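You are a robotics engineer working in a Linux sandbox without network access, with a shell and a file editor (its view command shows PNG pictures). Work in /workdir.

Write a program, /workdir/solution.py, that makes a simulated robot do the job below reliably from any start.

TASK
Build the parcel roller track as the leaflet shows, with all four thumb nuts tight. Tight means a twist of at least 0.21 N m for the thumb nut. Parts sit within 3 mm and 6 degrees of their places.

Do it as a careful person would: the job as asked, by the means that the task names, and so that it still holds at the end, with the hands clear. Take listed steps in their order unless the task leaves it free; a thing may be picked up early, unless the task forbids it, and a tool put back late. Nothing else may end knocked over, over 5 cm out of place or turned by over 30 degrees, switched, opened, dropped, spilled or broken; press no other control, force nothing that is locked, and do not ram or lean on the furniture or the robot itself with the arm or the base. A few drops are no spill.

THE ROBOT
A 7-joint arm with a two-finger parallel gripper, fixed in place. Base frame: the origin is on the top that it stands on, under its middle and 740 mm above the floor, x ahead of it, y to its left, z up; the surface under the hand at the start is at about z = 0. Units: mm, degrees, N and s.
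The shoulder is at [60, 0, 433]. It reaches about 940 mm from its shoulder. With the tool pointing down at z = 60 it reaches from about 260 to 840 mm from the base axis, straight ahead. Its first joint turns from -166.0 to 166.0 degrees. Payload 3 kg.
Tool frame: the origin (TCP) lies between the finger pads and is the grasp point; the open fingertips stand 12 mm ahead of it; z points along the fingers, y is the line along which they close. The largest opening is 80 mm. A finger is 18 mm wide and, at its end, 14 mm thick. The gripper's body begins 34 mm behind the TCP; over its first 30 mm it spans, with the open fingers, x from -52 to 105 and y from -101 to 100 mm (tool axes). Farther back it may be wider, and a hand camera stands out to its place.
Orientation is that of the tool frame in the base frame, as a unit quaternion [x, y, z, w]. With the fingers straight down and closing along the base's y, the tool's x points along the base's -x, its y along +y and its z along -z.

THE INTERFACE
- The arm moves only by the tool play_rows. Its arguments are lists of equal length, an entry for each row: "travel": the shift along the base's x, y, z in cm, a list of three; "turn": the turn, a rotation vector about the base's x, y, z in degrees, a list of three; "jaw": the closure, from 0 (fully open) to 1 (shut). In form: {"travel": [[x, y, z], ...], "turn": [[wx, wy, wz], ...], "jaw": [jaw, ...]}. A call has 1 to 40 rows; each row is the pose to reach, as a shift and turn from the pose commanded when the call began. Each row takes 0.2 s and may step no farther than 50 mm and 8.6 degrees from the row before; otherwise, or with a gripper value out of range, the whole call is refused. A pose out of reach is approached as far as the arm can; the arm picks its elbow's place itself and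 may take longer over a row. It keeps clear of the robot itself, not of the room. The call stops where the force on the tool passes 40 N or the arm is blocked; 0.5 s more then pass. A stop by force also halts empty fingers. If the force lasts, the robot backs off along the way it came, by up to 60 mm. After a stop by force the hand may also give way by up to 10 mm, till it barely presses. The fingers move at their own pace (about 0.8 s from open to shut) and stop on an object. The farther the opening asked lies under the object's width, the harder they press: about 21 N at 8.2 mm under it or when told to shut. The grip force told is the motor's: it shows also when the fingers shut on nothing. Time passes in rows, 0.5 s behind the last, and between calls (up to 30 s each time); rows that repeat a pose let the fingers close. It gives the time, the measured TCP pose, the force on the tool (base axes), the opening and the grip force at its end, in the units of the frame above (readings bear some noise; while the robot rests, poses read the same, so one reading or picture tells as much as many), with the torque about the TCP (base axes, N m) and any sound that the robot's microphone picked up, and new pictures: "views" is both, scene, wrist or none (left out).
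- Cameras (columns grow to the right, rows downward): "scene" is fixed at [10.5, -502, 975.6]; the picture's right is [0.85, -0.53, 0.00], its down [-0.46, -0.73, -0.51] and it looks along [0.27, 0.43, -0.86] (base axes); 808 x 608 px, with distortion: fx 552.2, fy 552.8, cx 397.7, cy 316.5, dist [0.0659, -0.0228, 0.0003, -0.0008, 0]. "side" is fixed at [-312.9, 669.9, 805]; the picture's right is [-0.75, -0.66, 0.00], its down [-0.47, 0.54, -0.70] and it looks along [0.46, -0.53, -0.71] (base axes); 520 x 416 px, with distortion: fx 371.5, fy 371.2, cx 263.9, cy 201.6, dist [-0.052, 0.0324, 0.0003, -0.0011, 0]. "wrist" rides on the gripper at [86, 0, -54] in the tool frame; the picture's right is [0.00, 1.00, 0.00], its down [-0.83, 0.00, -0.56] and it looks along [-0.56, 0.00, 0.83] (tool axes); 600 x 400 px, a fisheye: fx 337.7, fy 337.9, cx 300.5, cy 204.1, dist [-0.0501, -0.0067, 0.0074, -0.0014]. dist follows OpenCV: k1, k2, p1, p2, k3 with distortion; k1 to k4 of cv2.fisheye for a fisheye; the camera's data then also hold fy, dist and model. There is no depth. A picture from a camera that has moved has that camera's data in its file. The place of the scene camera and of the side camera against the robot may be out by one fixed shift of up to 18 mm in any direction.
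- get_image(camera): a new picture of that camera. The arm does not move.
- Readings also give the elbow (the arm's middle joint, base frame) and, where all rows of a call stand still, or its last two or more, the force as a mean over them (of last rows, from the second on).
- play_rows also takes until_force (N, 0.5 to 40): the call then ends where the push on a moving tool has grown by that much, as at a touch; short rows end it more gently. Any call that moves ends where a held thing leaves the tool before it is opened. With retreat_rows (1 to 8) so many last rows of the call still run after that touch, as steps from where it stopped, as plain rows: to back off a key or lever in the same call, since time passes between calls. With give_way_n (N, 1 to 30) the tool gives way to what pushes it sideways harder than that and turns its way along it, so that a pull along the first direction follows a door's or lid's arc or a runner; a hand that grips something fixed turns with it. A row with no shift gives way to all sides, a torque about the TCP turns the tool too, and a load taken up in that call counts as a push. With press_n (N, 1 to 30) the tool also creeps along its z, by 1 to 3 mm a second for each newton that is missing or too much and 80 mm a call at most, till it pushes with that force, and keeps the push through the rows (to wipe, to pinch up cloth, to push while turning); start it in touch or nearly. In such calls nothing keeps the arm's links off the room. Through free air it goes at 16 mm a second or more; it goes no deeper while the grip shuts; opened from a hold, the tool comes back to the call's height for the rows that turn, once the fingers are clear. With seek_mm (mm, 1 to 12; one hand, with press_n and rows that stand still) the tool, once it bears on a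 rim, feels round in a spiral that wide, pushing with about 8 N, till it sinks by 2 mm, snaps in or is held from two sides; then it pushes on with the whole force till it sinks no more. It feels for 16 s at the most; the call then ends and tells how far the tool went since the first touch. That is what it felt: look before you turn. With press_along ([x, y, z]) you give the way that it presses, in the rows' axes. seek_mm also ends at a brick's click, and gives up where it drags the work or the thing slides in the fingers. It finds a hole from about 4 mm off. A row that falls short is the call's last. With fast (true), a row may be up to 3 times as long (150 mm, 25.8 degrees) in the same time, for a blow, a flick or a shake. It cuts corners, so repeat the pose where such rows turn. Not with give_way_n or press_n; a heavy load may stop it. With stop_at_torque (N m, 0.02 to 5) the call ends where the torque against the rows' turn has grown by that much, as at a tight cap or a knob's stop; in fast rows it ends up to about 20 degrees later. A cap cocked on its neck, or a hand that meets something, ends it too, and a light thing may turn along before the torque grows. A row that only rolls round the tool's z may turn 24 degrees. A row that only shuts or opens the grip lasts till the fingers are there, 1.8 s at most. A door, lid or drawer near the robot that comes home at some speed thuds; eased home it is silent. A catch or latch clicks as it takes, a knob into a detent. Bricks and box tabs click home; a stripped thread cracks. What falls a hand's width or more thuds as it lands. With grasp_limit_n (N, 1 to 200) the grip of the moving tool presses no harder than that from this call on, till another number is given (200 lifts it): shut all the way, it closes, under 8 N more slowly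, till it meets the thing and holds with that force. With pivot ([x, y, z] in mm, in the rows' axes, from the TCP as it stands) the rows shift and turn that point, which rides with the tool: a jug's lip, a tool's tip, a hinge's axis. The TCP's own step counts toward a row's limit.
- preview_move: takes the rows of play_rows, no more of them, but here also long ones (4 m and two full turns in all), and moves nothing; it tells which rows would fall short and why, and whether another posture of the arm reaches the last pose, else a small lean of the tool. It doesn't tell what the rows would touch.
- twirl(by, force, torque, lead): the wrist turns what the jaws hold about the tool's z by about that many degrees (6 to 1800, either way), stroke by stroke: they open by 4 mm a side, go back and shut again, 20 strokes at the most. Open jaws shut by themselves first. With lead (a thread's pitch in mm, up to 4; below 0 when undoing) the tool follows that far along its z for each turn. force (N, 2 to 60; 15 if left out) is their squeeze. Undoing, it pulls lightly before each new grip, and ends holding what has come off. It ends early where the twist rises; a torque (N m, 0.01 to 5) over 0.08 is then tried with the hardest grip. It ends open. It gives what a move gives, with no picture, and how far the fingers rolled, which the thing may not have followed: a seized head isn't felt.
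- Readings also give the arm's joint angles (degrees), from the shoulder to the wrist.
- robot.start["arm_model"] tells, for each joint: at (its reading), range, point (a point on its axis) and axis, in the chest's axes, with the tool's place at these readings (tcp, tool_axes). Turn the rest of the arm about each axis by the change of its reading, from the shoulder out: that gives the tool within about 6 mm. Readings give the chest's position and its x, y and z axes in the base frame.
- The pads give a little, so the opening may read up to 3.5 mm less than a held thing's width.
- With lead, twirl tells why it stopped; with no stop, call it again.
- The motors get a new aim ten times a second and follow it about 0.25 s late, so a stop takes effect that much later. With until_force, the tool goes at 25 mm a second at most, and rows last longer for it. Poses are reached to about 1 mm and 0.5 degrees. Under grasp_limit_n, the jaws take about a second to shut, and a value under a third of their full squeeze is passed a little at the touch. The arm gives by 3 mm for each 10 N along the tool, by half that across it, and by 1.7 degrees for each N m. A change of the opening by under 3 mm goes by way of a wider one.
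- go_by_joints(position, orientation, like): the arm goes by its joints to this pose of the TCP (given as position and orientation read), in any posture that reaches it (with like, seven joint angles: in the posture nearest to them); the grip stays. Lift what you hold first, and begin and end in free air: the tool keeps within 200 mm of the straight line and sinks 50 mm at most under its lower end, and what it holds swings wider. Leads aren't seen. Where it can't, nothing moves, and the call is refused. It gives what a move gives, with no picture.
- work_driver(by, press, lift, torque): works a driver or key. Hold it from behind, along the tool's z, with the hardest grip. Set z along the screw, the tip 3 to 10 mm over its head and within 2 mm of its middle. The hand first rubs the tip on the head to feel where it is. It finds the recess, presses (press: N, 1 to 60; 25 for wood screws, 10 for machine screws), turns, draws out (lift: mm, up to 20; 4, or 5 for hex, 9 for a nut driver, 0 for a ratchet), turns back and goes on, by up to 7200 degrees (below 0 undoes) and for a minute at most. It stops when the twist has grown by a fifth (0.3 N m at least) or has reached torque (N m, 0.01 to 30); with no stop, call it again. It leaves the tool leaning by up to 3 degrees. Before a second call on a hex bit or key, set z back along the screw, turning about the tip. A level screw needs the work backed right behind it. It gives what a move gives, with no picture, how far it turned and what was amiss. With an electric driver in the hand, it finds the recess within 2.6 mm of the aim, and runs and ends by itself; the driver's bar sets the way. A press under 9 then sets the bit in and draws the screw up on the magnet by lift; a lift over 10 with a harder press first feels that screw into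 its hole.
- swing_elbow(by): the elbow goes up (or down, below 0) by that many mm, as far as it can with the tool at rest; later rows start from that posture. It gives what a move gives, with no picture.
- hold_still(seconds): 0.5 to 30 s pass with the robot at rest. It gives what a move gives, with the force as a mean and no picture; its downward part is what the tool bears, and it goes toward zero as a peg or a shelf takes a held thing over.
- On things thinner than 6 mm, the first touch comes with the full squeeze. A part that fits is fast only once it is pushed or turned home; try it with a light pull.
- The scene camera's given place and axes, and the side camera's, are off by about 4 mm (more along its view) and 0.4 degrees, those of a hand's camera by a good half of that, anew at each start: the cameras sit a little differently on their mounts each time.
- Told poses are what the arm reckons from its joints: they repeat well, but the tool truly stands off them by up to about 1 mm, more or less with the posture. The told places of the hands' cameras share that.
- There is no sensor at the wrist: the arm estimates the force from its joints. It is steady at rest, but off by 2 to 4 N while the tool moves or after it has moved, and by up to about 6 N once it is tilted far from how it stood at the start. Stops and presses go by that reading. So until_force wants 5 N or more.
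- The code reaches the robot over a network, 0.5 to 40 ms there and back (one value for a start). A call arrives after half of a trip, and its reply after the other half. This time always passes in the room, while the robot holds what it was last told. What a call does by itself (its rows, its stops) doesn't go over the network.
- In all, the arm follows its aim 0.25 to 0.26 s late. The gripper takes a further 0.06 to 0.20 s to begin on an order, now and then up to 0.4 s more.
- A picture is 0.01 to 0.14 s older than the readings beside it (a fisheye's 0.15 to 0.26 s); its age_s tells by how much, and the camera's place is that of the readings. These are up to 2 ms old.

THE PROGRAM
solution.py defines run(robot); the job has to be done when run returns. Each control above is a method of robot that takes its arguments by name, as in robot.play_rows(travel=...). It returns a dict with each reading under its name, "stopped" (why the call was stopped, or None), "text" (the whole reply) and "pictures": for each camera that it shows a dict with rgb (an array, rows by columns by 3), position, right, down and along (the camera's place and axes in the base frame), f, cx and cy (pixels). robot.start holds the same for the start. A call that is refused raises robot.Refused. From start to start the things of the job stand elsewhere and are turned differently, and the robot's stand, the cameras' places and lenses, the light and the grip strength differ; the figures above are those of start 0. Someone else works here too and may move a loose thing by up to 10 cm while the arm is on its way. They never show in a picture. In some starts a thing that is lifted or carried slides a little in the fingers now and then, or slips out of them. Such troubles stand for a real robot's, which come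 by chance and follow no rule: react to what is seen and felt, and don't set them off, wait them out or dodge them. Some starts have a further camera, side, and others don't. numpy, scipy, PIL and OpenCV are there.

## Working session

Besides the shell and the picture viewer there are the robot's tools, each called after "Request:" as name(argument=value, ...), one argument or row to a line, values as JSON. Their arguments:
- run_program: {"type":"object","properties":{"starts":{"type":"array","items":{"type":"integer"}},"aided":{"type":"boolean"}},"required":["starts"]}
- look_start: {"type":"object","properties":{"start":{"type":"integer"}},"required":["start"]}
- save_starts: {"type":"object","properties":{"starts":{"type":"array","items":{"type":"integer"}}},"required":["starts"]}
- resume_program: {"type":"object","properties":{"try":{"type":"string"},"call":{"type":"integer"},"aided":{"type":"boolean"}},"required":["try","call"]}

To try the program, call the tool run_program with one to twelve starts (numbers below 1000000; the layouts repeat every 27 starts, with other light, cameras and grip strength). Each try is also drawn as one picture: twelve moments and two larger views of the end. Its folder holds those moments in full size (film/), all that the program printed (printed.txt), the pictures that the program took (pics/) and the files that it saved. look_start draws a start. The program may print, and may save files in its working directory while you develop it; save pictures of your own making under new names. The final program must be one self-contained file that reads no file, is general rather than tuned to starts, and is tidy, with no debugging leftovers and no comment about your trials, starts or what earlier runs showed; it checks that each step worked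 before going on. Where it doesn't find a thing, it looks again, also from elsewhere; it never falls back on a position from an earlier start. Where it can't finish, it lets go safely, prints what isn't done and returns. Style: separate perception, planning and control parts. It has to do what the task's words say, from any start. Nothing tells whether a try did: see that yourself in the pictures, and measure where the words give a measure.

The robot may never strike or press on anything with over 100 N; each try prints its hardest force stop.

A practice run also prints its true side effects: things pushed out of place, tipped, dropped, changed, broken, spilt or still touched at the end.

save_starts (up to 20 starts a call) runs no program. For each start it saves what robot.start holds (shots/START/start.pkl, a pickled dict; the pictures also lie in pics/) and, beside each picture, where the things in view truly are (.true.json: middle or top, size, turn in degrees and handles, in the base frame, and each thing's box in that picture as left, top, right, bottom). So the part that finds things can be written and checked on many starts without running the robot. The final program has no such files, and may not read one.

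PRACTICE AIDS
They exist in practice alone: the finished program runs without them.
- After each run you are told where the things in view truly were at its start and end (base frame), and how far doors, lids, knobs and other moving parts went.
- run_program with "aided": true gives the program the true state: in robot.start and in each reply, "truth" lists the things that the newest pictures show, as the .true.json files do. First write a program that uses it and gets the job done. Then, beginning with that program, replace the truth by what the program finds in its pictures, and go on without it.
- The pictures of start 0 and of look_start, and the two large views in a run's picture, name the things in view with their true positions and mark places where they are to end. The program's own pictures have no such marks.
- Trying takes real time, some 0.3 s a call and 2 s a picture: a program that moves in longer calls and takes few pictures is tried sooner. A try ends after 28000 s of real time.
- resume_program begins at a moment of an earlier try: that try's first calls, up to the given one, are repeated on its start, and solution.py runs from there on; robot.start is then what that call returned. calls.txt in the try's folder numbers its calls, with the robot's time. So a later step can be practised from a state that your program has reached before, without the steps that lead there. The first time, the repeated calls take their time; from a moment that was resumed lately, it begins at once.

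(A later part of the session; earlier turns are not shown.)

```bash
cd /workdir/dev; cat src/30_views.py src/35_charts.py
```

```text
# ======================================================================================
# Perception: pictures, and fitting a model's edges to them
# ======================================================================================

CAMERA_MOUNT = pose((85.7, 0, -55.5), pitch=-34.24) @ pose(yaw=90)


class View:
    """One picture of the hand camera, with the pose of the tool that took it."""

    def __init__(self, picture, tool, opening):
        self.tool, self.mount = tool, CAMERA_MOUNT
        self.focal = np.array([picture["f"], picture.get("fy", picture["f"])])
        self.centre = np.array([picture["cx"], picture["cy"]])
        self.distortion = np.array(picture["dist"][:4])
        self.image = np.asarray(picture["rgb"], np.float32)[..., :3]
        self.size = np.array(self.image.shape[1::-1])
        self.cover = placed(finger_solids(opening), tool)

    @property
    def eye(self):
        return apply(self.tool, self.mount[:3, 3])

    def project(self, points):
        camera = self.tool @ self.mount
        local = (np.asarray(points) - camera[:3, 3]) @ camera[:3, :3]
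        off_axis = np.maximum(length(local[..., :2]), 1e-9)
        angle = np.minimum(np.arctan2(off_axis, local[..., 2]), 1.4)
        bent = angle * np.polyval([*self.distortion[::-1], 1.0], angle ** 2)
        return local[..., :2] * (bent / off_axis)[..., None] * self.focal + self.centre

    def shows(self, points, cover=(), border=4):
        """Which points are inside the picture and not hidden by the fingers or by cover."""
        pixels = self.project(points)
        inside = ((pixels > border) & (pixels < self.size - 1 - border)).all(axis=-1)
        inside &= (length(pixels - self.centre) < 335) & (pixels[..., 1] < self.size[1] - 25)
        inside[inside] = ~hidden([*self.cover, *cover], self.eye, points[inside])
        return inside

    def colours(self, pixels):
        grid = np.asarray(pixels, np.float32).reshape(len(pixels), -1, 2)
        found = cv2.remap(self.image, grid, None, cv2.INTER_LINEAR,
                          borderMode=cv2.BORDER_REPLICATE)
        return found.reshape(*np.shape(pixels)[:-1], 3)


class Trace:
    """Sample points on a model's visible edges in one view, and the contrast across them."""

    STEP = 0.5

    def __init__(self, view, model, where, reach, cover=()):
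        self.view, self.reach = view, reach
        eye = apply(inverse(where), view.eye)
        points, directions = model.edges(eye)
        seen = view.shows(apply(where, points), cover)
        self.points = points[seen]
        self.pixels = view.project(apply(where, self.points))
        ahead = view.project(apply(where, self.points + 0.1 * directions[seen]))
        self.tangents = unit(ahead - self.pixels)
        self.normals = self.tangents[:, ::-1] * (-1, 1)
        self.offsets = np.arange(-reach, reach + 0.01, self.STEP)
        self.contrast, self.strength = self.measure(model.tint)

    def measure(self, tint):
        if not len(self.points):
            return np.zeros((2, 0, len(self.offsets)))
        across = np.arange(-self.reach - 2, self.reach + 2.01, self.STEP)
        line = self.pixels[:, None] + across[:, None] * self.normals[:, None]
        colours = np.mean([self.view.colours(line + slide * self.tangents[:, None])
                           for slide in (-1.2, 0, 1.2)], axis=0)
        contrast = length(colours[:, 6:-2] - colours[:, 2:-6])
        relative = contrast / (length(colours[:, 4:-4]) + 40)
        strength = relative / (relative + 0.12)
        if tint is not None:
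            share = tint(colours)
            strength *= 0.15 + 0.85 * np.maximum(share[:, 8:], share[:, :-8])
        return contrast, strength

    def slopes(self, where):
        """How far the points move across their edges for each mm and degree of the pose."""
        moved = self.view.project([apply(where @ twist(step), self.points)
                                   for step in 0.05 * np.eye(6)])
        return ((moved - self.pixels) * self.normals).sum(axis=-1).T / 0.05

    def nearest_edges(self):
        """For each point, the offset of the most likely edge in the picture, and its weight."""
        left, middle, right = self.contrast[:, :-2], self.contrast[:, 1:-1], self.contrast[:, 2:]
        merit = np.where((middle >= left) & (middle > right), self.strength[:, 1:-1], 0)
        nearness = np.exp(-(self.offsets[1:-1] / self.reach) ** 2)
        pick = np.arange(len(merit)), (merit * nearness).argmax(axis=1)
        curve = np.minimum(left[pick] - 2 * middle[pick] + right[pick], -1e-6)
        fine = np.clip(0.5 * (left[pick] - right[pick]) / curve, -0.5, 0.5)
        return self.offsets[1:-1][pick[1]] + fine * self.STEP, merit[pick]


@dataclass
class Fit:
    where: np.ndarray
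    support: float
    spread: np.ndarray


def robust_step(rows, offsets, weights, prior, drift, scale):
    """A least-squares step that discounts stray edges and is held back by a prior."""
    stiffness = np.diag(1 / np.maximum(prior, 1e-4) ** 2)
    step = np.zeros(len(prior))
    for width in np.array([3, 2, 1.4, 1, 1]) * scale:
        trust = weights / (1 + ((offsets - rows @ step) / width) ** 2) ** 2
        normal = rows.T @ (rows * trust[:, None]) + stiffness
        step = np.linalg.solve(normal, rows.T @ (trust * offsets) - stiffness @ drift)
    return step, np.sqrt(np.diag(np.linalg.inv(normal)))


def edge_support(traces):
    """The mean strength of the edges that lie where the model has them."""
    found = [trace.nearest_edges() for trace in traces if len(trace.points)]
    if not found:
        return 0.0
    offsets, weights = (np.concatenate(column) for column in zip(*found))
    return float(np.mean(weights * np.exp(-(offsets / 1.3) ** 2)))


def scan(model, where, views, extent, cover=()):
    """The best pose on a grid of shifts and turns; extent gives the range of each of the six."""
    probe = [Trace(view, model, where, 1, cover) for view in views]
    rows = [trace.slopes(where) for trace in probe]
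    if not sum(map(len, rows)):
        return where
    pixel_range = np.sqrt(np.mean(np.vstack(rows) ** 2, axis=0)) * extent
    counts = np.clip(np.ceil(pixel_range / 1.5), 0, 9).astype(int)
    grid = np.array(list(itertools.product(
        *[np.linspace(-size, size, 2 * count + 1) if count else [0.0]
          for size, count in zip(extent, counts)])), np.float32)
    blur = max(1.0, (pixel_range / np.maximum(counts, 1)).max() / 2) / Trace.STEP
    merit = np.zeros(len(grid))
    for view, row in zip(views, rows):
        if len(row):
            reach = int(min(60, (np.abs(row) @ extent).max() + 2))
            trace = Trace(view, model, where, reach, cover)
            strength = ndimage.gaussian_filter1d(trace.strength, blur, axis=1)
            for index in range(0, len(row), 1 + len(row) // 200):
                merit += np.interp(grid @ row[index], trace.offsets, strength[index])
    return where @ twist(grid[merit.argmax()])


def fit(model, where, views, prior, cover=(), reaches=(6, 4, 3, 2, 2)):
    """Moves the model onto the pictures' edges; prior tells how unsure each of the six is."""
    prior, drift = np.array(prior, float), np.zeros(6)
    spread = prior
    for reach in reaches:
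        traces = [Trace(view, model, where, reach, cover) for view in views]
        traces = [trace for trace in traces if len(trace.points)]
        if not traces:
            return Fit(where, 0.0, prior)
        rows = np.vstack([trace.slopes(where) for trace in traces])
        offsets, weights = (np.concatenate(column)
                            for column in zip(*[trace.nearest_edges() for trace in traces]))
        step, spread = robust_step(rows, offsets, weights, prior, drift, reach / 2.5)
        where, drift = where @ twist(step), drift + step
    return Fit(where, edge_support([Trace(view, model, where, 2, cover) for view in views]), spread)


class Calibration:
    """The camera's true mount and its white balance, from the open fingers in its pictures."""

    def __init__(self, views):
        own = [copy.copy(view) for view in views]
        for view in own:
            view.tool, view.cover = np.eye(4), []
        rough = scan(OPEN_FINGERS, np.eye(4), own, np.array([6.5, 6.5, 6.5, 0, 0, 0]))
        found = fit(OPEN_FINGERS, rough, own, (3, 3, 3, 0.25, 0.25, 0.25))
        if found.support < 0.4:
            raise Trouble("the hand camera does not show the fingers")
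        self.mount = inverse(found.where) @ CAMERA_MOUNT
        whites = np.vstack([view.colours(view.project(apply(found.where, FINGER_WHITE)))[:, None]
                            for view in own])[:, 0]
        whites = whites[whites.max(axis=1) <= np.median(whites.max(axis=1))]
        self.gain = np.float32(np.median(whites.mean(axis=1, keepdims=True) / whites, axis=0))

    def correct(self, view):
        view.mount, view.image = self.mount, view.image * self.gain
        return view


# ======================================================================================
# Perception: charts of the table, and matching outlines on them
# ======================================================================================

def edge_field(colours):
    """Each pixel's edge strength (0 to 1), as a vector at twice the angle of its gradient."""
    levels = cv2.GaussianBlur(np.log(colours + 12), (0, 0), 0.8)
    across, down = (cv2.Sobel(levels, cv2.CV_32F, *order, scale=1 / 8) for order in ((1, 0), (0, 1)))
    vectors = np.stack([(across ** 2 - down ** 2).sum(axis=-1), 2 * (across * down).sum(axis=-1)], -1)
    return vectors / ((across ** 2 + down ** 2).sum(axis=-1, keepdims=True) + 0.003)


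class Chart:
    """A grid of cells on a level plane; its columns run along the origin's x, its rows along y."""

    def __init__(self, origin, half, cell):
        self.origin, self.cell = origin, cell
        x, y = np.meshgrid(*[np.arange(-size, size + 0.01, cell) for size in half])
        self.points = apply(origin, np.stack([x, y, np.zeros_like(x)], axis=-1))

    def mosaic(self, views, measure, cover=()):
        """The mean of measure(colours) over the views, the near and steep ones counting most.

        It also tells which cells any view shows.
        """
        size = self.points.shape[1::-1]
        total, weights = 0.0, np.zeros(size[::-1], np.float32)
        for view in views:
            coarse = self.points[1::3, 1::3]
            rays = coarse - view.eye
            weight = view.shows(coarse, cover) * (100 * np.abs(rays[..., 2]) / length(rays) ** 2) ** 4
            weight = cv2.resize(weight.astype(np.float32), size, interpolation=cv2.INTER_NEAREST)
            weight = cv2.erode(weight, np.ones((3, 3), np.uint8))
            if weight.any():
                values = measure(view.colours(view.project(self.points)))
                total = total + np.atleast_3d(values) * weight[..., None]
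                weights += weight
        return total / np.maximum(weights, 1e-12)[..., None], weights > 0

    def matches(self, layers, template, reach, yaws, count=1, spacing=0.0):
        """The best (score, pose) pairs of a template(x, y, yaw), which gives a kernel per layer."""
        cells = int(reach / self.cell) + 1
        x, y = np.meshgrid(*[np.arange(-cells, cells + 1) * self.cell] * 2)
        best, best_yaw = np.full(layers.shape[:2], -np.inf), np.zeros(layers.shape[:2])
        planes = cv2.split(np.float32(layers))
        for yaw in yaws:
            cos, sin = np.cos(np.radians(yaw)), np.sin(np.radians(yaw))
            kernels = template(cos * x + sin * y, cos * y - sin * x, yaw)
            score = sum(cv2.filter2D(plane, -1, np.float32(kernel), borderType=cv2.BORDER_CONSTANT)
                        for plane, kernel in zip(planes, kernels))
            best_yaw[score > best] = yaw
            best = np.maximum(best, score)
        peaks = np.argwhere(best == ndimage.maximum_filter(best, 1 + 2 * int(1 + spacing / self.cell)))
        peaks = sorted(map(tuple, peaks), key=lambda peak: -best[peak])[:count]
        return [(float(best[peak]), pose(self.points[peak], heading(self.origin[:3, 0]) + best_yaw[peak]))
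                for peak in peaks]


def mean_over(region):
    return region / max(region.sum(), 1e-9)


def oblong(x, y, half_length, half_width):
    return (np.abs(x) <= half_length) & (np.abs(y) <= half_width)


def outline_template(half_length, half_width, blur):
    """A rectangle's four sides, to be matched on an edge field."""
    def template(x, y, yaw):
        ends = np.exp(-((np.abs(x) - half_length) / blur) ** 2) * (np.abs(y) < half_width)
        sides = np.exp(-((np.abs(y) - half_width) / blur) ** 2) * (np.abs(x) < half_length)
        kernel = (ends - sides) / (ends + sides).sum()
        return kernel * np.cos(np.radians(2 * yaw)), kernel * np.sin(np.radians(2 * yaw))
    return template


def sweep(model, poses, views):
    """The one of many poses at which the model's lines lie best on the pictures' edges."""
    points, directions = (np.vstack(column) for column in zip(
        *[line_samples(*np.array(line, float), 40) for line in model.lines]))
    places, ahead = (np.einsum("nij,pj->npi", poses[:, :3, :3], spots) + poses[:, None, :3, 3]
                     for spots in (points, points + directions))
    score = np.zeros(len(poses))
    for view in views:
        strengths = cv2.GaussianBlur(edge_field(view.image), (0, 0), 2.5)
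        pixels = view.project(places)
        tangents = unit(view.project(ahead) - pixels)
        found = cv2.remap(strengths, np.float32(pixels), None, cv2.INTER_LINEAR)
        score -= (found[..., 0] * (tangents[..., 0] ** 2 - tangents[..., 1] ** 2)
                  + found[..., 1] * 2 * tangents[..., 0] * tangents[..., 1]).sum(axis=1)
    return poses[score.argmax()]
```

```bash
cd /workdir/dev; cat src/50_kinematics.py src/55_paths.py src/60_plans.py src/70_arm.py
```

```text
# ======================================================================================
# Planning: the arm's postures and paths
# ======================================================================================

SHOULDER = np.array([60.0, 0.0, 433.0])
LINKS = ((0, 0, 0), (0, 0, -90), (0, 316, 90), (82.5, 0, 90), (-82.5, 384, -90), (0, 0, 90),
         (88, 0, 90))
JOINT_SIGN = np.array([1, 1, 1, -1, 1, -1, 1])
JOINT_ZERO = np.array([0, 0, 0, 0, 0, 180, 0])
JOINT_RANGE = np.array([[-164, 164], [-99, 99], [-164, 164], [6, 174], [-164, 164], [-33, 179],
                        [-209, 119]])
WRIST_TO_TOOL = pose((0, 0, 207), yaw=180)


def sphere_row(start, end, radius, count):
    return np.c_[np.linspace(start, end, count), np.full(count, radius)]


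LINK_SPHERES = (
    (2, sphere_row((0, 0, -200), (0, 0, -70), 64, 3)),
    (3, sphere_row((0, 0, -55), (0, 0, 55), 64, 3)),
    (4, sphere_row((0, 0, -300), (0, 0, -220), 62, 2)),
    (4, sphere_row((0, 65, -170), (0, 85, -60), 38, 3)),
    (4, sphere_row((0, 75, 0), (0, 0, 0), 55, 2)),
    (6, sphere_row((0, 0, -35), (0, 0, 70), 50, 4)),
    (6, sphere_row((20, 35, 84), (45, 45, 84), 28, 2)),
)
HAND_SPHERES = np.vstack([
    sphere_row((0, -82, -53), (0, 82, -53), 22, 9),
    sphere_row((0, -76, -78), (0, 76, -78), 30, 5),
    [(90, 0, -60, 22), (60, 0, -80, 14), (-40, 0, -56, 18), (-40, 0, -76, 18)],
])
OWN_BASE = [
    Box.spanning((-200, 152), (-130, 178), (0, 102)),
    Rod.upright(78, (100, 300), SHOULDER[:2]),
    Rod.upright(66, (300, 433), SHOULDER[:2]),
    Box.spanning((-95, 60), (-95, 95), (100, 225)),
    Rod.upright(45, (100, 1500), (-155, 130)),
]


def link_frames(joints):
    """The frames of the seven links and the tool, for postures along the first axis."""
    angles = np.radians(np.atleast_2d(joints) * JOINT_SIGN + JOINT_ZERO)
    frame, frames = pose(SHOULDER), []
    for (offset, rise, tilt), angle in zip(LINKS, angles.T):
        turn = np.tile(pose((0, 0, rise)), (len(angle), 1, 1))
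        turn[:, 0, 0] = turn[:, 1, 1] = np.cos(angle)
        turn[:, 1, 0], turn[:, 0, 1] = np.sin(angle), -np.sin(angle)
        frame = frame @ pose((offset, 0, 0), roll=tilt) @ turn
        frames.append(frame)
    return frames + [frame @ WRIST_TO_TOOL]


def postures(tool, margin=3.0):
    """The joint angles that reach a tool pose, sampled along the arm's free self-motion."""
    def dot(first, second):
        return (first * second).sum(axis=-1)

    last = tool @ inverse(WRIST_TO_TOOL)
    q7 = np.radians(np.arange(JOINT_RANGE[6, 0], JOINT_RANGE[6, 1], 1.5))
    q7, branch = np.tile(q7, 2), np.repeat([-1, 1], len(q7))
    x6 = np.outer(np.cos(q7), last[:3, 0]) - np.outer(np.sin(q7), last[:3, 1])
    y6 = np.tile(-last[:3, 2], (len(q7), 1))
    z6 = np.cross(x6, y6)
    reach = last[:3, 3] - LINKS[6][0] * x6 - SHOULDER
    upper, fore, offset = LINKS[2][1], LINKS[4][1], LINKS[3][0]
    bones = np.hypot([upper, fore], offset)
    with np.errstate(invalid="ignore"):
        bend = np.arccos((dot(reach, reach) - bones @ bones) / (2 * bones.prod()))
        q4 = -bend - np.arctan2(offset, [upper, fore]).sum()
        along = fore - offset * np.sin(q4) + upper * np.cos(q4)
        q6 = (np.arctan2(dot(reach, x6), dot(reach, y6))
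              + branch * np.arccos(along / np.hypot(dot(reach, x6), dot(reach, y6))))
        z5 = np.sin(q6)[:, None] * x6 + np.cos(q6)[:, None] * y6
        x5 = np.cos(q6)[:, None] * x6 - np.sin(q6)[:, None] * y6
        x4 = -unit(reach - along[:, None] * z5)
        z4 = np.cross(x4, z5)
        q5 = np.arctan2(-dot(x5, z4), dot(x5, x4))
        z3 = np.sin(q4)[:, None] * x4 + np.cos(q4)[:, None] * z5
        x3 = np.cos(q4)[:, None] * x4 - np.sin(q4)[:, None] * z5
        found = []
        for side in (1, -1):
            q1 = np.arctan2(side * z3[:, 1], side * z3[:, 0])
            z2 = np.c_[-np.sin(q1), np.cos(q1), np.zeros(len(q1))]
            q3 = np.arctan2(dot(x3, z2), dot(x3, np.cross(z2, z3)))
            found.append(np.c_[q1, side * np.arccos(z3[:, 2]), q3, q4, q5, q6, q7])
        joints = (np.degrees(np.vstack(found)) - JOINT_ZERO) * JOINT_SIGN
        middle = JOINT_RANGE.mean(axis=1)
        joints = middle + wrapped(joints - middle)
        return joints[limit_room(joints) >= margin]


def limit_room(joints):
    """How far the postures are from their nearest joint limit."""
    return np.minimum(joints - JOINT_RANGE[:, 0], JOINT_RANGE[:, 1] - joints).min(axis=-1)


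def carried(frames, spheres):
    return np.einsum("nij,sj->nsi", frames[:, :3, :3], spheres[:, :3]) + frames[:, None, :3, 3]


def arm_spheres(frames, hand=HAND_SPHERES):
    """Centres and radii of spheres that cover the arm from the upper arm to the hand."""
    groups = LINK_SPHERES + ((7, hand),)
    return (np.concatenate([carried(frames[link], spheres) for link, spheres in groups], axis=1),
            np.concatenate([spheres[:, 3] for _, spheres in groups]))


def own_gap(frames, hand=HAND_SPHERES):
    """How far the wrist and the hand stay from the robot's base, shoulder and upper arm."""
    centres, radii = arm_spheres(frames, hand)
    trunk = np.vstack([sphere_row((0, 0, -60), (0, 0, 60), 64, 3), [(0, -110, 0, 62)]])
    outer, outer_radii = centres[:, 11:], radii[11:]
    between = length(outer[:, :, None] - carried(frames[1], trunk)[:, None])
    return np.minimum((between - outer_radii[:, None] - trunk[:, 3]).min(axis=(1, 2)),
                      gap(OWN_BASE, outer, outer_radii))


OWN_BERTH = 28.0  # go_by_joints wants about this much room between the hand and the robot
FINGER_SPHERES = np.array([(x, y, z, 3.0) for x in (-6, 0, 6) for y, z in (
    (3, 9), (11, 6), (11.3, 0), (12, -6), (17.5, -12), (23, -19), (25, -27))])


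def hand_spheres(opening, load=None):
    """Spheres on the hand, its fingers and a load (a part in the tool's axes)."""
    finger = FINGER_SPHERES + (0, opening / 2, 0, 0)
    spheres = [HAND_SPHERES, finger, finger * (1, -1, 1, 1)]
    if load is not None:
        girth = max(load.model.half[1:])
        reach = max(load.model.half[0] - girth, 0)
        ends = apply(load.where, [(-reach, 0, 0), (reach, 0, 0)])
        spheres.append(sphere_row(*ends, girth, 1 + int(reach / 12)))
    return np.vstack(spheres)


def arm_gap(frames, solids):
    """How far the links from the upper arm to the wrist stay from the solids."""
    return gap(solids, *arm_spheres(frames, HAND_SPHERES[:0]))


def shortfall(value, wanted):
    return np.maximum(wanted - value, 0)


def strain(joints):
    """A cost for postures near joint limits, stretched out, or with elbow or wrist swung aside."""
    return (np.abs(joints[:, 2]) / 30 + np.abs(joints[:, 4]) / 60 + shortfall(joints[:, 1], -20) / 20
            + shortfall(limit_room(joints), 15) / 3 + shortfall(joints[:, 3], 60) / 10)


def posture_costs(joints, hand, solids, berth):
    frames = link_frames(joints)
    own, room = own_gap(frames, hand), arm_gap(frames, solids)
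    costs = strain(joints) + shortfall(own, 25) / 5 + shortfall(room, 40) / 8
    return np.where((own > berth) & (room > 12), costs, np.inf)


def crowding(tools, opening, solids):
    """A cost for the hand's nearness to the solids at some tool poses; infinite if it touches."""
    tools, hand = np.asarray(tools), hand_spheres(opening)
    centres = carried(tools, hand)
    gaps = np.array([(solid.distance(centres) - hand[:, 3]).min() for solid in solids
                     if solid.distance(tools[-1, :3, 3]) < 220])
    return shortfall(gaps, 6).sum() / 2 if (gaps > -1).all() else np.inf


def best_stance(tools, hand, solids):
    """The cost and the first posture of the easiest way to pass through nearby tool poses."""
    costs = following = None
    for tool in tools[::-1]:
        joints = postures(tool)[::2]
        if not len(joints):
            return np.inf, None
        onward = 0.0
        if following is not None:
            jumps = np.abs(joints[:, None] - following).max(axis=-1)
            onward = (costs[jumps.argmin(axis=1)]
                      + np.where(jumps.min(axis=1) < 30, jumps.min(axis=1) / 15, np.inf))
        berth = OWN_BERTH if tool is tools[0] else 3
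        costs, following = posture_costs(joints, hand, solids, berth) + onward, joints
        if np.isinf(costs).all():
            return np.inf, None
    return costs.min() / len(tools), following[costs.argmin()]


def clearances(joints, hand, solids):
    frames = link_frames(joints)
    return gap(solids, *arm_spheres(frames, hand)), own_gap(frames, hand)


def leg_is_free(start, end, hand, solids):
    """Whether a straight move of the joints keeps clear of the solids and of the robot itself."""
    count = 3 + int(np.abs(end - start)[:4].max() / 2 + np.abs(end - start)[4:].max() / 6)
    return all(gaps.min() > min(OWN_BERTH, gaps[0], gaps[-1]) - 2
               for gaps in clearances(np.linspace(start, end, count), hand, solids))


HIGH_BENDS = ((-20, 0, 157, 0, 44), (-3, 0, 139, 0, 44), (-13, 0, 138, 0, 55))


def detours(start, goal):
    """Postures that may serve as way points: over both ends, and high up between them."""
    found, bearings = [], []
    for joints in (start, goal):
        tool = link_frames(joints)[-1][0]
        outward = (tool[:3, 3] - SHOULDER) * (1, 1, 0)
        bearings.append(heading(outward))
        inward = unit(outward) * np.clip(400 - length(outward), -130, 130)
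        for shift in ((0, 0, 90), inward * 0.5 + (0, 0, 30), inward + (0, 0, 110)):
            options = postures(shifted(tool, shift), 8)
            if len(options):
                found.append(options[length(options - joints).argmin()])
    for bearing, share in itertools.product((*bearings, np.mean(bearings)), (0, 0.5, 1)):
        roll = np.clip(start[6] + share * (goal[6] - start[6]), *(JOINT_RANGE[6] + (10, -10)))
        found += [np.array([bearing, *bends, roll]) for bends in HIGH_BENDS]
    for near, far in ((start, goal), (goal, start)):
        for share in (0.33, 0.66):
            found.append(np.array([near[0], -5, near[2] / 2, 150, near[4] * share, 15,
                                   np.clip(near[6] * share + far[6] * (1 - share), -195, 105)]))
    return found


def plan_route(start, goal, hand, solids, barred=()):
    """The shortest free chain of postures to the goal, as (from, to) legs, none of them barred."""
    nodes = [start, goal] + detours(start, goal)
    room, own = clearances(np.array(nodes), hand, solids)
    usable = [1] + [index for index in range(2, len(nodes)) if min(room[index], own[index]) > OWN_BERTH]
    weights = np.array([1.5, 1.5, 1, 1, 0.5, 0.5, 0.3])
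    queue, reached = [(0.0, 0.0, (0,))], set()
    while queue:
        _, spent, chain = heapq.heappop(queue)
        last = chain[-1]
        if last in reached or (last and (
                any(np.allclose(leg, (nodes[chain[-2]], nodes[last]), atol=8) for leg in barred)
                or not leg_is_free(nodes[chain[-2]], nodes[last], hand, solids))):
            continue
        if last == 1:
            return [(nodes[first], nodes[second]) for first, second in zip(chain, chain[1:])]
        reached.add(last)
        for index in set(usable) - reached:
            cost = spent + 15 + length((nodes[index] - nodes[last]) * weights)
            heapq.heappush(queue, (cost + length((goal - nodes[index]) * weights), cost,
                                   chain + (index,)))
    raise Trouble("there is no free way for the arm")


# ======================================================================================
# Planning: the order of the work, and the grips
# ======================================================================================

BACK_OFF, LIFT_OFF = 55.0, 25.0


@dataclass(eq=False)
class Step:
    """A part's place in the frame's axes.

    The part first meets the work at entry above its seat, and may be let go at any of the
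    heights in drops.
    """
    kind: Kind
    seat: np.ndarray
    entry: float
    drops: tuple


def leaflet_steps():
    def on_studs(kind, z, drops, places):
        return [Step(kind, pose((*at, z)), STUD_TOP + kind.half[2] - z, drops) for at in places]

    rollers = [STEEL_ROLLER] * 4 + [BRAKE_ROLLER, STEEL_ROLLER, BRAKE_ROLLER]
    rails = [(0, -78), (0, 78)]
    return ([Step(kind, pose((x, 0, 34), 90), 10, (6, 14)) for kind, x in zip(rollers, NOTCHES)]
            + [Step(END_STOP, pose((NOTCHES[-1], 0, 55), 90), 10, (2,))]
            + on_studs(KEEPER_BAR, 42, (14, 22, 30, 36), rails)
            + on_studs(SPACER, 54, (2, 12, 22, 32), STUDS)
            + on_studs(GUIDE_RAIL, 70, (3, 8, 13), rails)
            + on_studs(THUMB_NUT, 82, (0,), STUDS))


@dataclass
class Errand:
    """A short stroke of the tool from hover to tool; joints is the posture at hover."""
    cost: float = np.inf
    hover: np.ndarray = None
    tool: np.ndarray = None
    joints: np.ndarray = None
    seat: np.ndarray = None
    drop: float = 0.0


def tilt(tool):
    return float(np.degrees(np.arccos(np.clip(-tool[2, 2], -1, 1))))


def easiest(errands, opening, obstacles, scene, load=None):
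    """The best of some errands, with its posture filled in."""
    for errand in errands:
        rise = errand.hover[:3, 3] - errand.tool[:3, 3]
        way = [shifted(errand.tool, share * rise) for share in (1, 0.6, 0.3, 0.12, 0)]
        errand.cost += crowding(way, opening, obstacles)
    best, hand = Errand(), hand_spheres(opening, load)
    for errand in sorted(errands, key=lambda errand: errand.cost):
        if errand.cost + 0.7 >= best.cost:
            break
        effort, errand.joints = best_stance([errand.hover, errand.tool], hand, scene.airspace())
        errand.cost += effort
        best = min(best, errand, key=lambda errand: errand.cost)
    return best


def approach_opening(kind):
    return kind.width + (6 if kind.half[0] > 50 and kind.width > 25 else 9)


def plan_pick(scene, part, grip):
    tools = [part.where @ twin @ grip for twin in part.model.twins]
    errands = [Errand(tilt(tool) / 12, raised(tool @ pose((0, 0, -BACK_OFF)), LIFT_OFF), tool)
               for tool in tools if tilt(tool) < 50]
    return easiest(errands, approach_opening(part.model), scene.obstacles(part), scene)


def plan_place(scene, step, held):
    """The stroke that brings a held part (its pose in the tool's axes) down to its seat."""
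    errands = []
    hover = STUD_TOP + 22 + step.kind.half[2] - step.seat[2, 3]
    for twin, drop in itertools.product(step.kind.twins, step.drops):
        if twin[2, 2] > 0.999:
            seated = scene.frame @ step.seat @ twin @ inverse(held)
            errands.append(Errand((drop - step.drops[0]) / 15, raised(seated, hover),
                                  raised(seated, drop), seat=step.seat @ twin, drop=drop))
    return easiest(errands, step.kind.width + 4, scene.obstacles(), scene, Part(step.kind, held))


def grips(kind):
    """The tool's poses in a part's axes, each with a cost, the plainest first."""
    found = [(abs(slide) / 8 + abs(pitch) / 15, pose((slide, 0, kind.rise), pitch=pitch) @ DOWN)
             for slide in kind.slides for pitch in kind.pitches]
    return sorted(found, key=lambda grip: grip[0])


def plan_transfer(scene, part, step):
    """The pick whose grip suits both the part's present place and its seat."""
    best = Errand()
    for cost, grip in grips(part.model):
        if cost + 3.0 >= best.cost:
            break
        pick = plan_pick(scene, part, grip)
        if cost + pick.cost < best.cost:
            pick.seat = inverse(grip)
            pick.cost += cost + plan_place(scene, step, inverse(grip)).cost
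            best = min(best, pick, key=lambda errand: errand.cost)
    return best


# ======================================================================================
# Control: the arm
# ======================================================================================

class Arm:
    """Moves the robot and keeps its latest readings."""

    def __init__(self, robot):
        self.robot, self.calibration = robot, None
        self.note(robot.start)
        self.jaw = 1.0 if robot.start["gripper_force"] > 5 else 1 - self.opening / 80

    def note(self, reply):
        self.tool = pose(reply["position"])
        self.tool[:3, :3] = Rotation.from_quat(reply["orientation"]).as_matrix()
        self.joints = np.array(reply["joint angles"], float)
        self.opening, self.force = reply["finger_gap"], np.array(reply["ft_force"])
        self.reply = reply
        return reply

    def rows(self, shifts, turns=None, **options):
        turns = np.zeros(np.shape(shifts)) if turns is None else turns
        return self.note(self.robot.play_rows(
            travel=(np.asarray(shifts) / 10).tolist(), turn=np.asarray(turns).tolist(),
            jaw=[self.jaw] * len(shifts), **options))

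    def move(self, goal, step=25.0, **guards):
        """Moves the tool straight to a pose, and tells whether nothing stopped it."""
        shift, turn = goal[:3, 3] - self.tool[:3, 3], rotation_vector(goal @ inverse(self.tool))
        count = int(np.clip(np.ceil(max(length(shift) / step, length(turn) / 8)), 1, 38))
        shares = np.minimum(np.arange(1, count + 2) / count, 1)[:, None]
        return not self.rows(shares * shift, shares * turn, **guards)["stopped"]

    def error(self, goal):
        return float(length(goal[:3, 3] - self.tool[:3, 3]))

    def settle(self, goal, within=0.35):
        """Works off the small error that a move leaves."""
        for _ in range(3):
            if self.error(goal) > within or length(rotation_vector(goal @ inverse(self.tool))) > 0.2:
                self.move(goal)

    def grip(self, opening):
        self.jaw = float(np.clip(1 - opening / 80, 0, 1))
        self.rows(np.zeros((1, 3)))

    def look(self):
        reply = self.rows(np.zeros((1, 3)), views="wrist")
        view = View(reply["pictures"]["wrist"], self.tool, self.opening)
        return self.calibration.correct(view) if self.calibration else view

    def swing(self, joints):
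        tool = link_frames(joints)[-1][0]
        self.note(self.robot.go_by_joints(
            position=tool[:3, 3].tolist(), like=joints.tolist(),
            orientation=Rotation.from_matrix(tool[:3, :3]).as_quat().tolist()))
        if self.reply["stopped"]:
            raise Trouble("the arm was stopped on its way")

    def travel(self, goal, solids, load=None):
        """Brings the arm to a posture along a free route, in steps that the robot follows closely."""
        hand, barred = hand_spheres(self.opening, load), []
        strides = np.array([45, 35, 45, 35, 40, 35, 70]) * (1 if load else 1.6)
        while len(barred) < 5:
            try:
                for start, end in plan_route(self.joints, goal, hand, solids, barred):
                    count = 1 + int(np.abs((end - start) / strides).max())
                    for joints in np.linspace(start, end, count + 1)[1:]:
                        self.swing(joints)
                return
            except self.robot.Refused:
                print("refused", self.joints.round(), joints.round())  # DEBUG
                barred.append((self.joints, end))
        raise Trouble("the robot refuses every way")
```

```bash
cd /workdir/dev; for f in build.py lib.py util.py truth.py exp_base.py exp7.py t5.py t11.py mont.py; do echo "#### $f"; cat $f; done; ls /workdir /workdir/runs
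```

```text
#### build.py
import sys,glob
src=''.join(open(f).read() for f in sorted(glob.glob('/workdir/dev/src/*.py')))
for f in sys.argv[1:]: src+='\n\n'+open('/workdir/dev/'+f).read()
open('/workdir/solution.py','w').write(src.rstrip('\n')+'\n')
#### lib.py
import glob as _g
exec(compile(''.join(open(f).read() for f in sorted(_g.glob('/workdir/dev/src/*.py'))),'/workdir/dev/all.py','exec'))
open('/workdir/dev/all.py','w').write(''.join(open(f).read() for f in sorted(_g.glob('/workdir/dev/src/*.py'))))
np.set_printoptions(precision=2,suppress=True,linewidth=160)
#### util.py
from lib import *
import json,glob,pickle,time
def pic(path):
    p=json.load(open(path.replace('.png','.json'))); p['rgb']=cv2.imread(path)[:,:,::-1].copy(); return p
def told(p):
    T=pose(p['position']); T[:3,:3]=Rotation.from_matrix(np.array([p[n] for n in ('right','down','along')]).T).as_matrix(); return T@inverse(CAMERA_MOUNT)
def view(path,gap=80):
    p=pic(path); return View(p,told(p),gap)
def save(n,im): cv2.imwrite('/workdir/v/'+n+'.png',np.ascontiguousarray(np.clip(im,0,255).astype(np.uint8)[:,:,::-1]))
def overlay(view,items,scale=2,cover=()):
    im=cv2.resize(np.clip(view.image,0,255).astype(np.uint8),None,fx=scale,fy=scale,interpolation=cv2.INTER_CUBIC)
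    for model,where in items:
        t=Trace(view,model,where,2,cover)
        if not len(t.points): continue
        o,w=t.nearest_edges()
        for u,a,b in zip(t.pixels,o,w):
            cv2.circle(im,tuple((((u+0.5)*scale-0.5)*8).astype(int)),8,(0,255,0) if abs(a)<1 and b>0.25 else (255,0,0),-1,cv2.LINE_AA,3)
    return im
def grid(ims,cols):
    ims=list(ims)
    while len(ims)%cols: ims.append(ims[0]*0)
    return np.vstack([np.hstack(ims[i:i+cols]) for i in range(0,len(ims),cols)])
def label(im,t):
    im=np.ascontiguousarray(np.clip(im,0,255).astype(np.uint8)); cv2.putText(im,str(t),(5,18),0,0.55,(255,0,255),2); return im
def ortho(v,frame,xr,yr,res):
    X,Y=np.meshgrid(np.arange(*xr,res),np.arange(*yr,res)); P=apply(frame,np.stack([X,Y,0*X],-1)); return v.colours(v.project(P))
def descr(T):
    return np.r_[T[:3,3],Rotation.from_matrix(T[:3,:3]).as_euler('ZYX',degrees=True)]
def mdesc(M): return M[:3,3].round(2),rotation_vector(M@inverse(CAMERA_MOUNT)).round(2)
M0=twist((0,0,0,-.16,0,.04))@CAMERA_MOUNT; M0[:3,3]=(86.1,0.05,-53.85)
def v0(run,n,gap):
    p=pic(glob.glob(f'/workdir/runs/{run}_*/pics/{n}_wrist.png')[0]); s=pickle.load(open('/workdir/shots/0/start.pkl','rb'))
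    v=View(p,shifted(told(p),s['position']-told(s['pictures']['wrist'])[:3,3]),gap); v.mount=M0; return v
#### truth.py
from util import *
def things(i):
    out={}
    for f in sorted(glob.glob(f'/workdir/shots/{i}/pics/*.true.json')):
        for t in json.load(open(f))['things']: out[(t['name'],tuple(t['centre']))]=t
    return list(out.values())
def frame_of(i):
    t=[t for t in things(i) if t['name']=='track frame'][0]; return pose((*t['centre'][:2],0),t['yaw'])
RUNS={int(d.split('start')[-1]):d for d in sorted(glob.glob('/workdir/runs/01[12]_start*')+glob.glob('/workdir/runs/005_*'))}
def ringv(n):
    vs=[view(f) for f in sorted(glob.glob(RUNS[n]+"/pics/*_wrist.png"))[1:]]; c=Calibration(vs); return [c.correct(v) for v in vs]
KINDS={k.name:k for k in (STEEL_ROLLER,BRAKE_ROLLER,END_STOP,KEEPER_BAR,GUIDE_RAIL,SPACER,THUMB_NUT)}
def true_parts(i):
    out=[]
    for t in things(i):
        k=KINDS.get(t['name'])
        if k: out.append(Part(k,pose(t['centre'],t['yaw']+(90 if k in(STEEL_ROLLER,BRAKE_ROLLER,END_STOP) else 0))))
    return out
def furnish(T,L): return [s.grown(4) for s in placed(FURNITURE,T)+[LEAFLET_BOARD.moved(L)]]
#### exp_base.py
np.set_printoptions(precision=2,suppress=True,linewidth=200)
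class Cal0(Calibration):
    def __init__(s):
        s.mount=twist((0,0,0,-.16,0,.04))@CAMERA_MOUNT; s.mount[:3,3]=(86.1,0.05,-53.85); s.gain=np.float32([1,1,1])
def descr(T):
    return np.r_[T[:3,3],Rotation.from_matrix(T[:3,:3]).as_euler('ZYX',degrees=True)]
def show(a,t):
    r=a.reply; print(t,r['position'],'F',r['ft_force'],'T',r['ft_torque'],'gap',r['finger_gap'],r['gripper_force'],(r['stopped'] or '')[:50],'t',r['time_s'])
def locate(model,W,v,ext,prior,cover=()):
    W=scan(model,W,[v],np.array(ext,float),cover); return fit(model,W,[v],prior,cover)
def setup(robot):
    a=Arm(robot); a.calibration=Cal0()
    sc=Scene([s.grown(2) for s in placed(FURNITURE,pose((290,150,0)))+[LEAFLET_BOARD.moved(pose((488,149,0)))]],pose((315,135,0),-90))
    return a,sc
def goto(a,sc,tool,load=None):
    c,q=best_stance([tool],hand_spheres(a.opening,load),sc.airspace()); a.travel(q,sc.airspace(),load)
#### exp7.py
def pick(a,sc,part,step):
    m=part.model
    for k in range(2):
        e=plan_transfer(sc,part,step); a.grip(approach_opening(m)); a.travel(e.joints,sc.airspace()); v=a.look()
        ring=m.half[0]<20; ext=(8,8,0,0,0,0) if ring else (0 if m.half[0]>100 else 4,4,0,0,0,2)
        f=locate(m,part.where,v,ext,(3,3,.3,0,0,0) if ring else (.1 if m.half[0]>100 else 3,3,.3,0,0,2)); d=f.where@inverse(part.where); moved=apart(f.where,part.where); part.where=f.where
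        print(m.name,descr(f.where),round(f.support,2),'cost',round(e.cost,1),e.joints.round())
        if moved<8: break
    T=d@e.tool; a.move(T@pose((0,0,-BACK_OFF))); a.move(T,step=5,until_force=8); 
    if a.error(T)>2: show(a,'blocked')
    a.settle(T); a.grip(0); held=e.seat.copy(); held[:3,3]=(inverse(a.tool)@part.where)[:3,3]*(1,0,1)
    a.move(raised(T,LIFT_OFF)); a.move(d@e.hover); sc.loose.remove(part); print('  gap',a.opening)
    return held
def sight(a,sc,m,held,t):
    v=a.look(); long=m.half[0]>100; ring=m.half[0]<20
    g=fit(m,v.tool@held,[v],(.01 if long else 2,.5,1,.01 if not ring else .3,1,.01 if ring else .5))
    f=locate(FRAME,sc.frame,v,(3,3,0,0,0,1),(3,3,1,.15,.15,1),placed(m.solids,g.where)+sc.work()[len(FRAME.solids):])
    print(' ',t,'hand',descr(inverse(v.tool@held)@g.where),round(g.support,2),'frame',descr(f.where),round(f.support,2),f.spread[[0,1,5]])
    sc.frame=pose((*f.where[:2,3],0),heading(f.where[:3,0]))
    return inverse(v.tool)@g.where,f.where
def place(a,sc,step,held):
    m=step.kind; e=plan_place(sc,step,held); a.travel(e.joints,sc.airspace(),Part(m,held)); print('  place',round(e.cost,1),e.joints.round(),e.drop)
    held,F=sight(a,sc,m,held,'hover'); at=lambda h: raised(F@e.seat,h)@inverse(held)
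    T=at(max(step.entry+4,e.drop)); a.move(T); a.settle(T); print('  err',T[:3,3]-a.tool[:3,3],rotation_vector(T@inverse(a.tool)))
    held,F=sight(a,sc,m,held,'entry'); T=at(max(step.entry+4,e.drop)); print('  corr',T[:3,3]-a.tool[:3,3],rotation_vector(T@inverse(a.tool))); a.settle(T)
    T=at(e.drop); a.move(T,step=2,until_force=6); show(a,f'  down left {a.tool[2,3]-T[2,3]:.1f}')
    sight(a,sc,m,held,'down')
    return e
def release(a,sc,step,e):
    a.grip(step.kind.width+4); a.move(raised(a.tool,e.hover[2,3]-a.tool[2,3])); a.look(); sc.built.append(Part(step.kind,step.seat))
def parts0():
    return [Part(END_STOP,pose((335,590,33),0))]+[Part(KEEPER_BAR,pose((370,y,20))) for y in (-134,-92)]+[Part(GUIDE_RAIL,pose((370,y,24))) for y in (-176,-218)]+[Part(SPACER,pose(c)) for c in ((612,-312,10),(144,-360,10),(347,-298,18),(84,-286,10))]+[Part(THUMB_NUT,pose(c)) for c in ((443,-5,6),(339,-414,6),(491,-385,6),(272,-293,14))]
def run(robot):
    a,sc=setup(robot); steps=leaflet_steps(); sc.built=[Part(s.kind,s.seat) for s in steps[:4]]; sc.loose=parts0()
    e=place(a,sc,steps[4],inverse(DOWN)@pose((0,0,-2))); release(a,sc,steps[4],e)
    for st in steps[7:17]:
        p=[p for p in sc.loose if p.model is st.kind][0]
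        e=place(a,sc,st,pick(a,sc,p,st))
        if st.kind is THUMB_NUT: return
        release(a,sc,st,e)
#### t5.py
from truth import *
import time
def rect(*c): return [(c[i],c[(i+1)%4]) for i in range(4)]
TABLE=Model('table',[],None,12,rect((-390,-600,0),(390,-600,0),(390,600,0),(-390,600,0)))
LEAF=Model('leaflet',[],None,8,rect((0,-210,0),(148.5,-210,257.2),(148.5,210,257.2),(0,210,0)))
ims=[];out={}
for n in sorted(RUNS):
    vs=ring(n); t0=time.time()
    ch=Chart(pose((300,0,0)),(760,1000),8)
    f,seen=ch.mosaic(vs,edge_field,OWN_BASE)
    (s,T),(s2,_)=ch.matches(f,outline_template(390,600,7),730,np.arange(-90,90,1.5),2,40)
    if (T[:3,3]-SHOULDER)@T[:3,0]<0: T=T@pose(yaw=180)
    T=scan(TABLE,T,vs,np.array((10,10,0,0,0,1.2)),OWN_BASE); ft=fit(TABLE,T,vs,(8,8,0,0,0,1),OWN_BASE); T=ft.where
    t1=time.time()
    P=np.array([pose((x,y,0),a) for x in np.arange(110,270,7) for y in np.arange(-300,300,9) for a in np.arange(-8,8.1,2)])
    L=sweep(LEAF,T@P,vs); t2=time.time()
    L=scan(LEAF,L,vs,np.array((6,6,0,0,2,1.5))); fl=fit(LEAF,L,vs,(5,5,2,0,2,1)); L=fl.where
    d=inverse(T)@L
    print(n,round(s,2),round(s2,2),T[:2,3].round(1),round(heading(T[:3,0]),1),round(ft.support,2),'leaf',d[:3,3].round(1),rotation_vector(d).round(1),round(fl.support,2),round(t1-t0,1),round(t2-t1,1))
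    out[n]=(T,L)
    if n in (27,47,53): ims+= [overlay(v,[(TABLE,T),(LEAF,L)],1) for v in vs[1:4]]
save('a',grid(ims,3)); pickle.dump(out,open('rooms.pkl','wb'))
#### t11.py
from truth import *
rooms=pickle.load(open('rooms.pkl','rb'))
import sys
for n in map(int,sys.argv[1:]):
    T,L=rooms[n]; T=T@pose((8,0,0)); sc=Scene(furnish(T,L),frame_of(n%27),true_parts(n%27)); q=np.array([0,-18,0,138,0,24,0.])
    print('layout',n%27)
    for st in leaflet_steps():
        c=[p for p in sc.loose if p.model is st.kind]
        p=c[0] if c else Part(st.kind,pose((400,-330,st.kind.half[2])))
        t0=time.time(); e=plan_transfer(sc,p,st); t1=time.time()
        if e.joints is None: print(st.kind.name,p.where[:3,3],'NO PLAN',round(t1-t0,1))
        else:
            held=inverse(e.tool)@p.where; held=min((held@t for t in st.kind.twins),key=lambda h:round(h[2,2],3)+abs(h[1,0])) ; pl=plan_place(sc,st,held)
            try: r1=len(plan_route(q,e.joints,hand_spheres(30),sc.airspace()))
            except Trouble: r1='X'
            try: r2=len(plan_route(e.joints,pl.joints,hand_spheres(30,Part(st.kind,held)),sc.airspace()))
            except Trouble: r2='X'
            q=pl.joints
            print(st.kind.name[:6],p.where[:2,3].round(),'c',round(e.cost,1),'tilt',round(tilt(e.tool)),round(tilt(pl.tool)),'z',round(pl.tool[2,3]),q.round(),r1,r2,round(t1-t0,1),round(time.time()-t1,1))
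        if c: sc.loose.remove(p)
        sc.built.append(Part(st.kind,st.seat))
#### mont.py
import sys,cv2,numpy as np,glob
def mont(files,out,cols=3,rot=False,scale=1):
    ims=[]
    for f in files:
        im=cv2.imread(f)
        if rot: im=im[::-1,::-1].copy()
        if scale!=1: im=cv2.resize(im,None,fx=scale,fy=scale,interpolation=cv2.INTER_CUBIC if scale>1 else cv2.INTER_AREA)
        cv2.putText(im,f.split('/')[-1][:-4],(5,18),0,0.5,(0,255,255),1); ims.append(im)
    while len(ims)%cols: ims.append(ims[0]*0)
    cv2.imwrite('/workdir/v/'+out+'.png',np.vstack([np.hstack(ims[i:i+cols]) for i in range(0,len(ims),cols)]))
/workdir:
dev
pics
runs
shots
solution.py
start0
v

/workdir/runs:
003_start0
004_start0
005_start1
005_start13
006_start0
007_start0
008_start0
009_start0
010_start0
011_start27
011_start29
011_start30
011_start31
011_start32
011_start34
011_start35
011_start38
011_start39
012_start44
012_start46
012_start47
012_start50
012_start51
012_start53
013_start0
013_start28
014_start0
015_start0
016_start0
017_start0
018_start0
019_start0
020_start0
021_start0
022_start0
```

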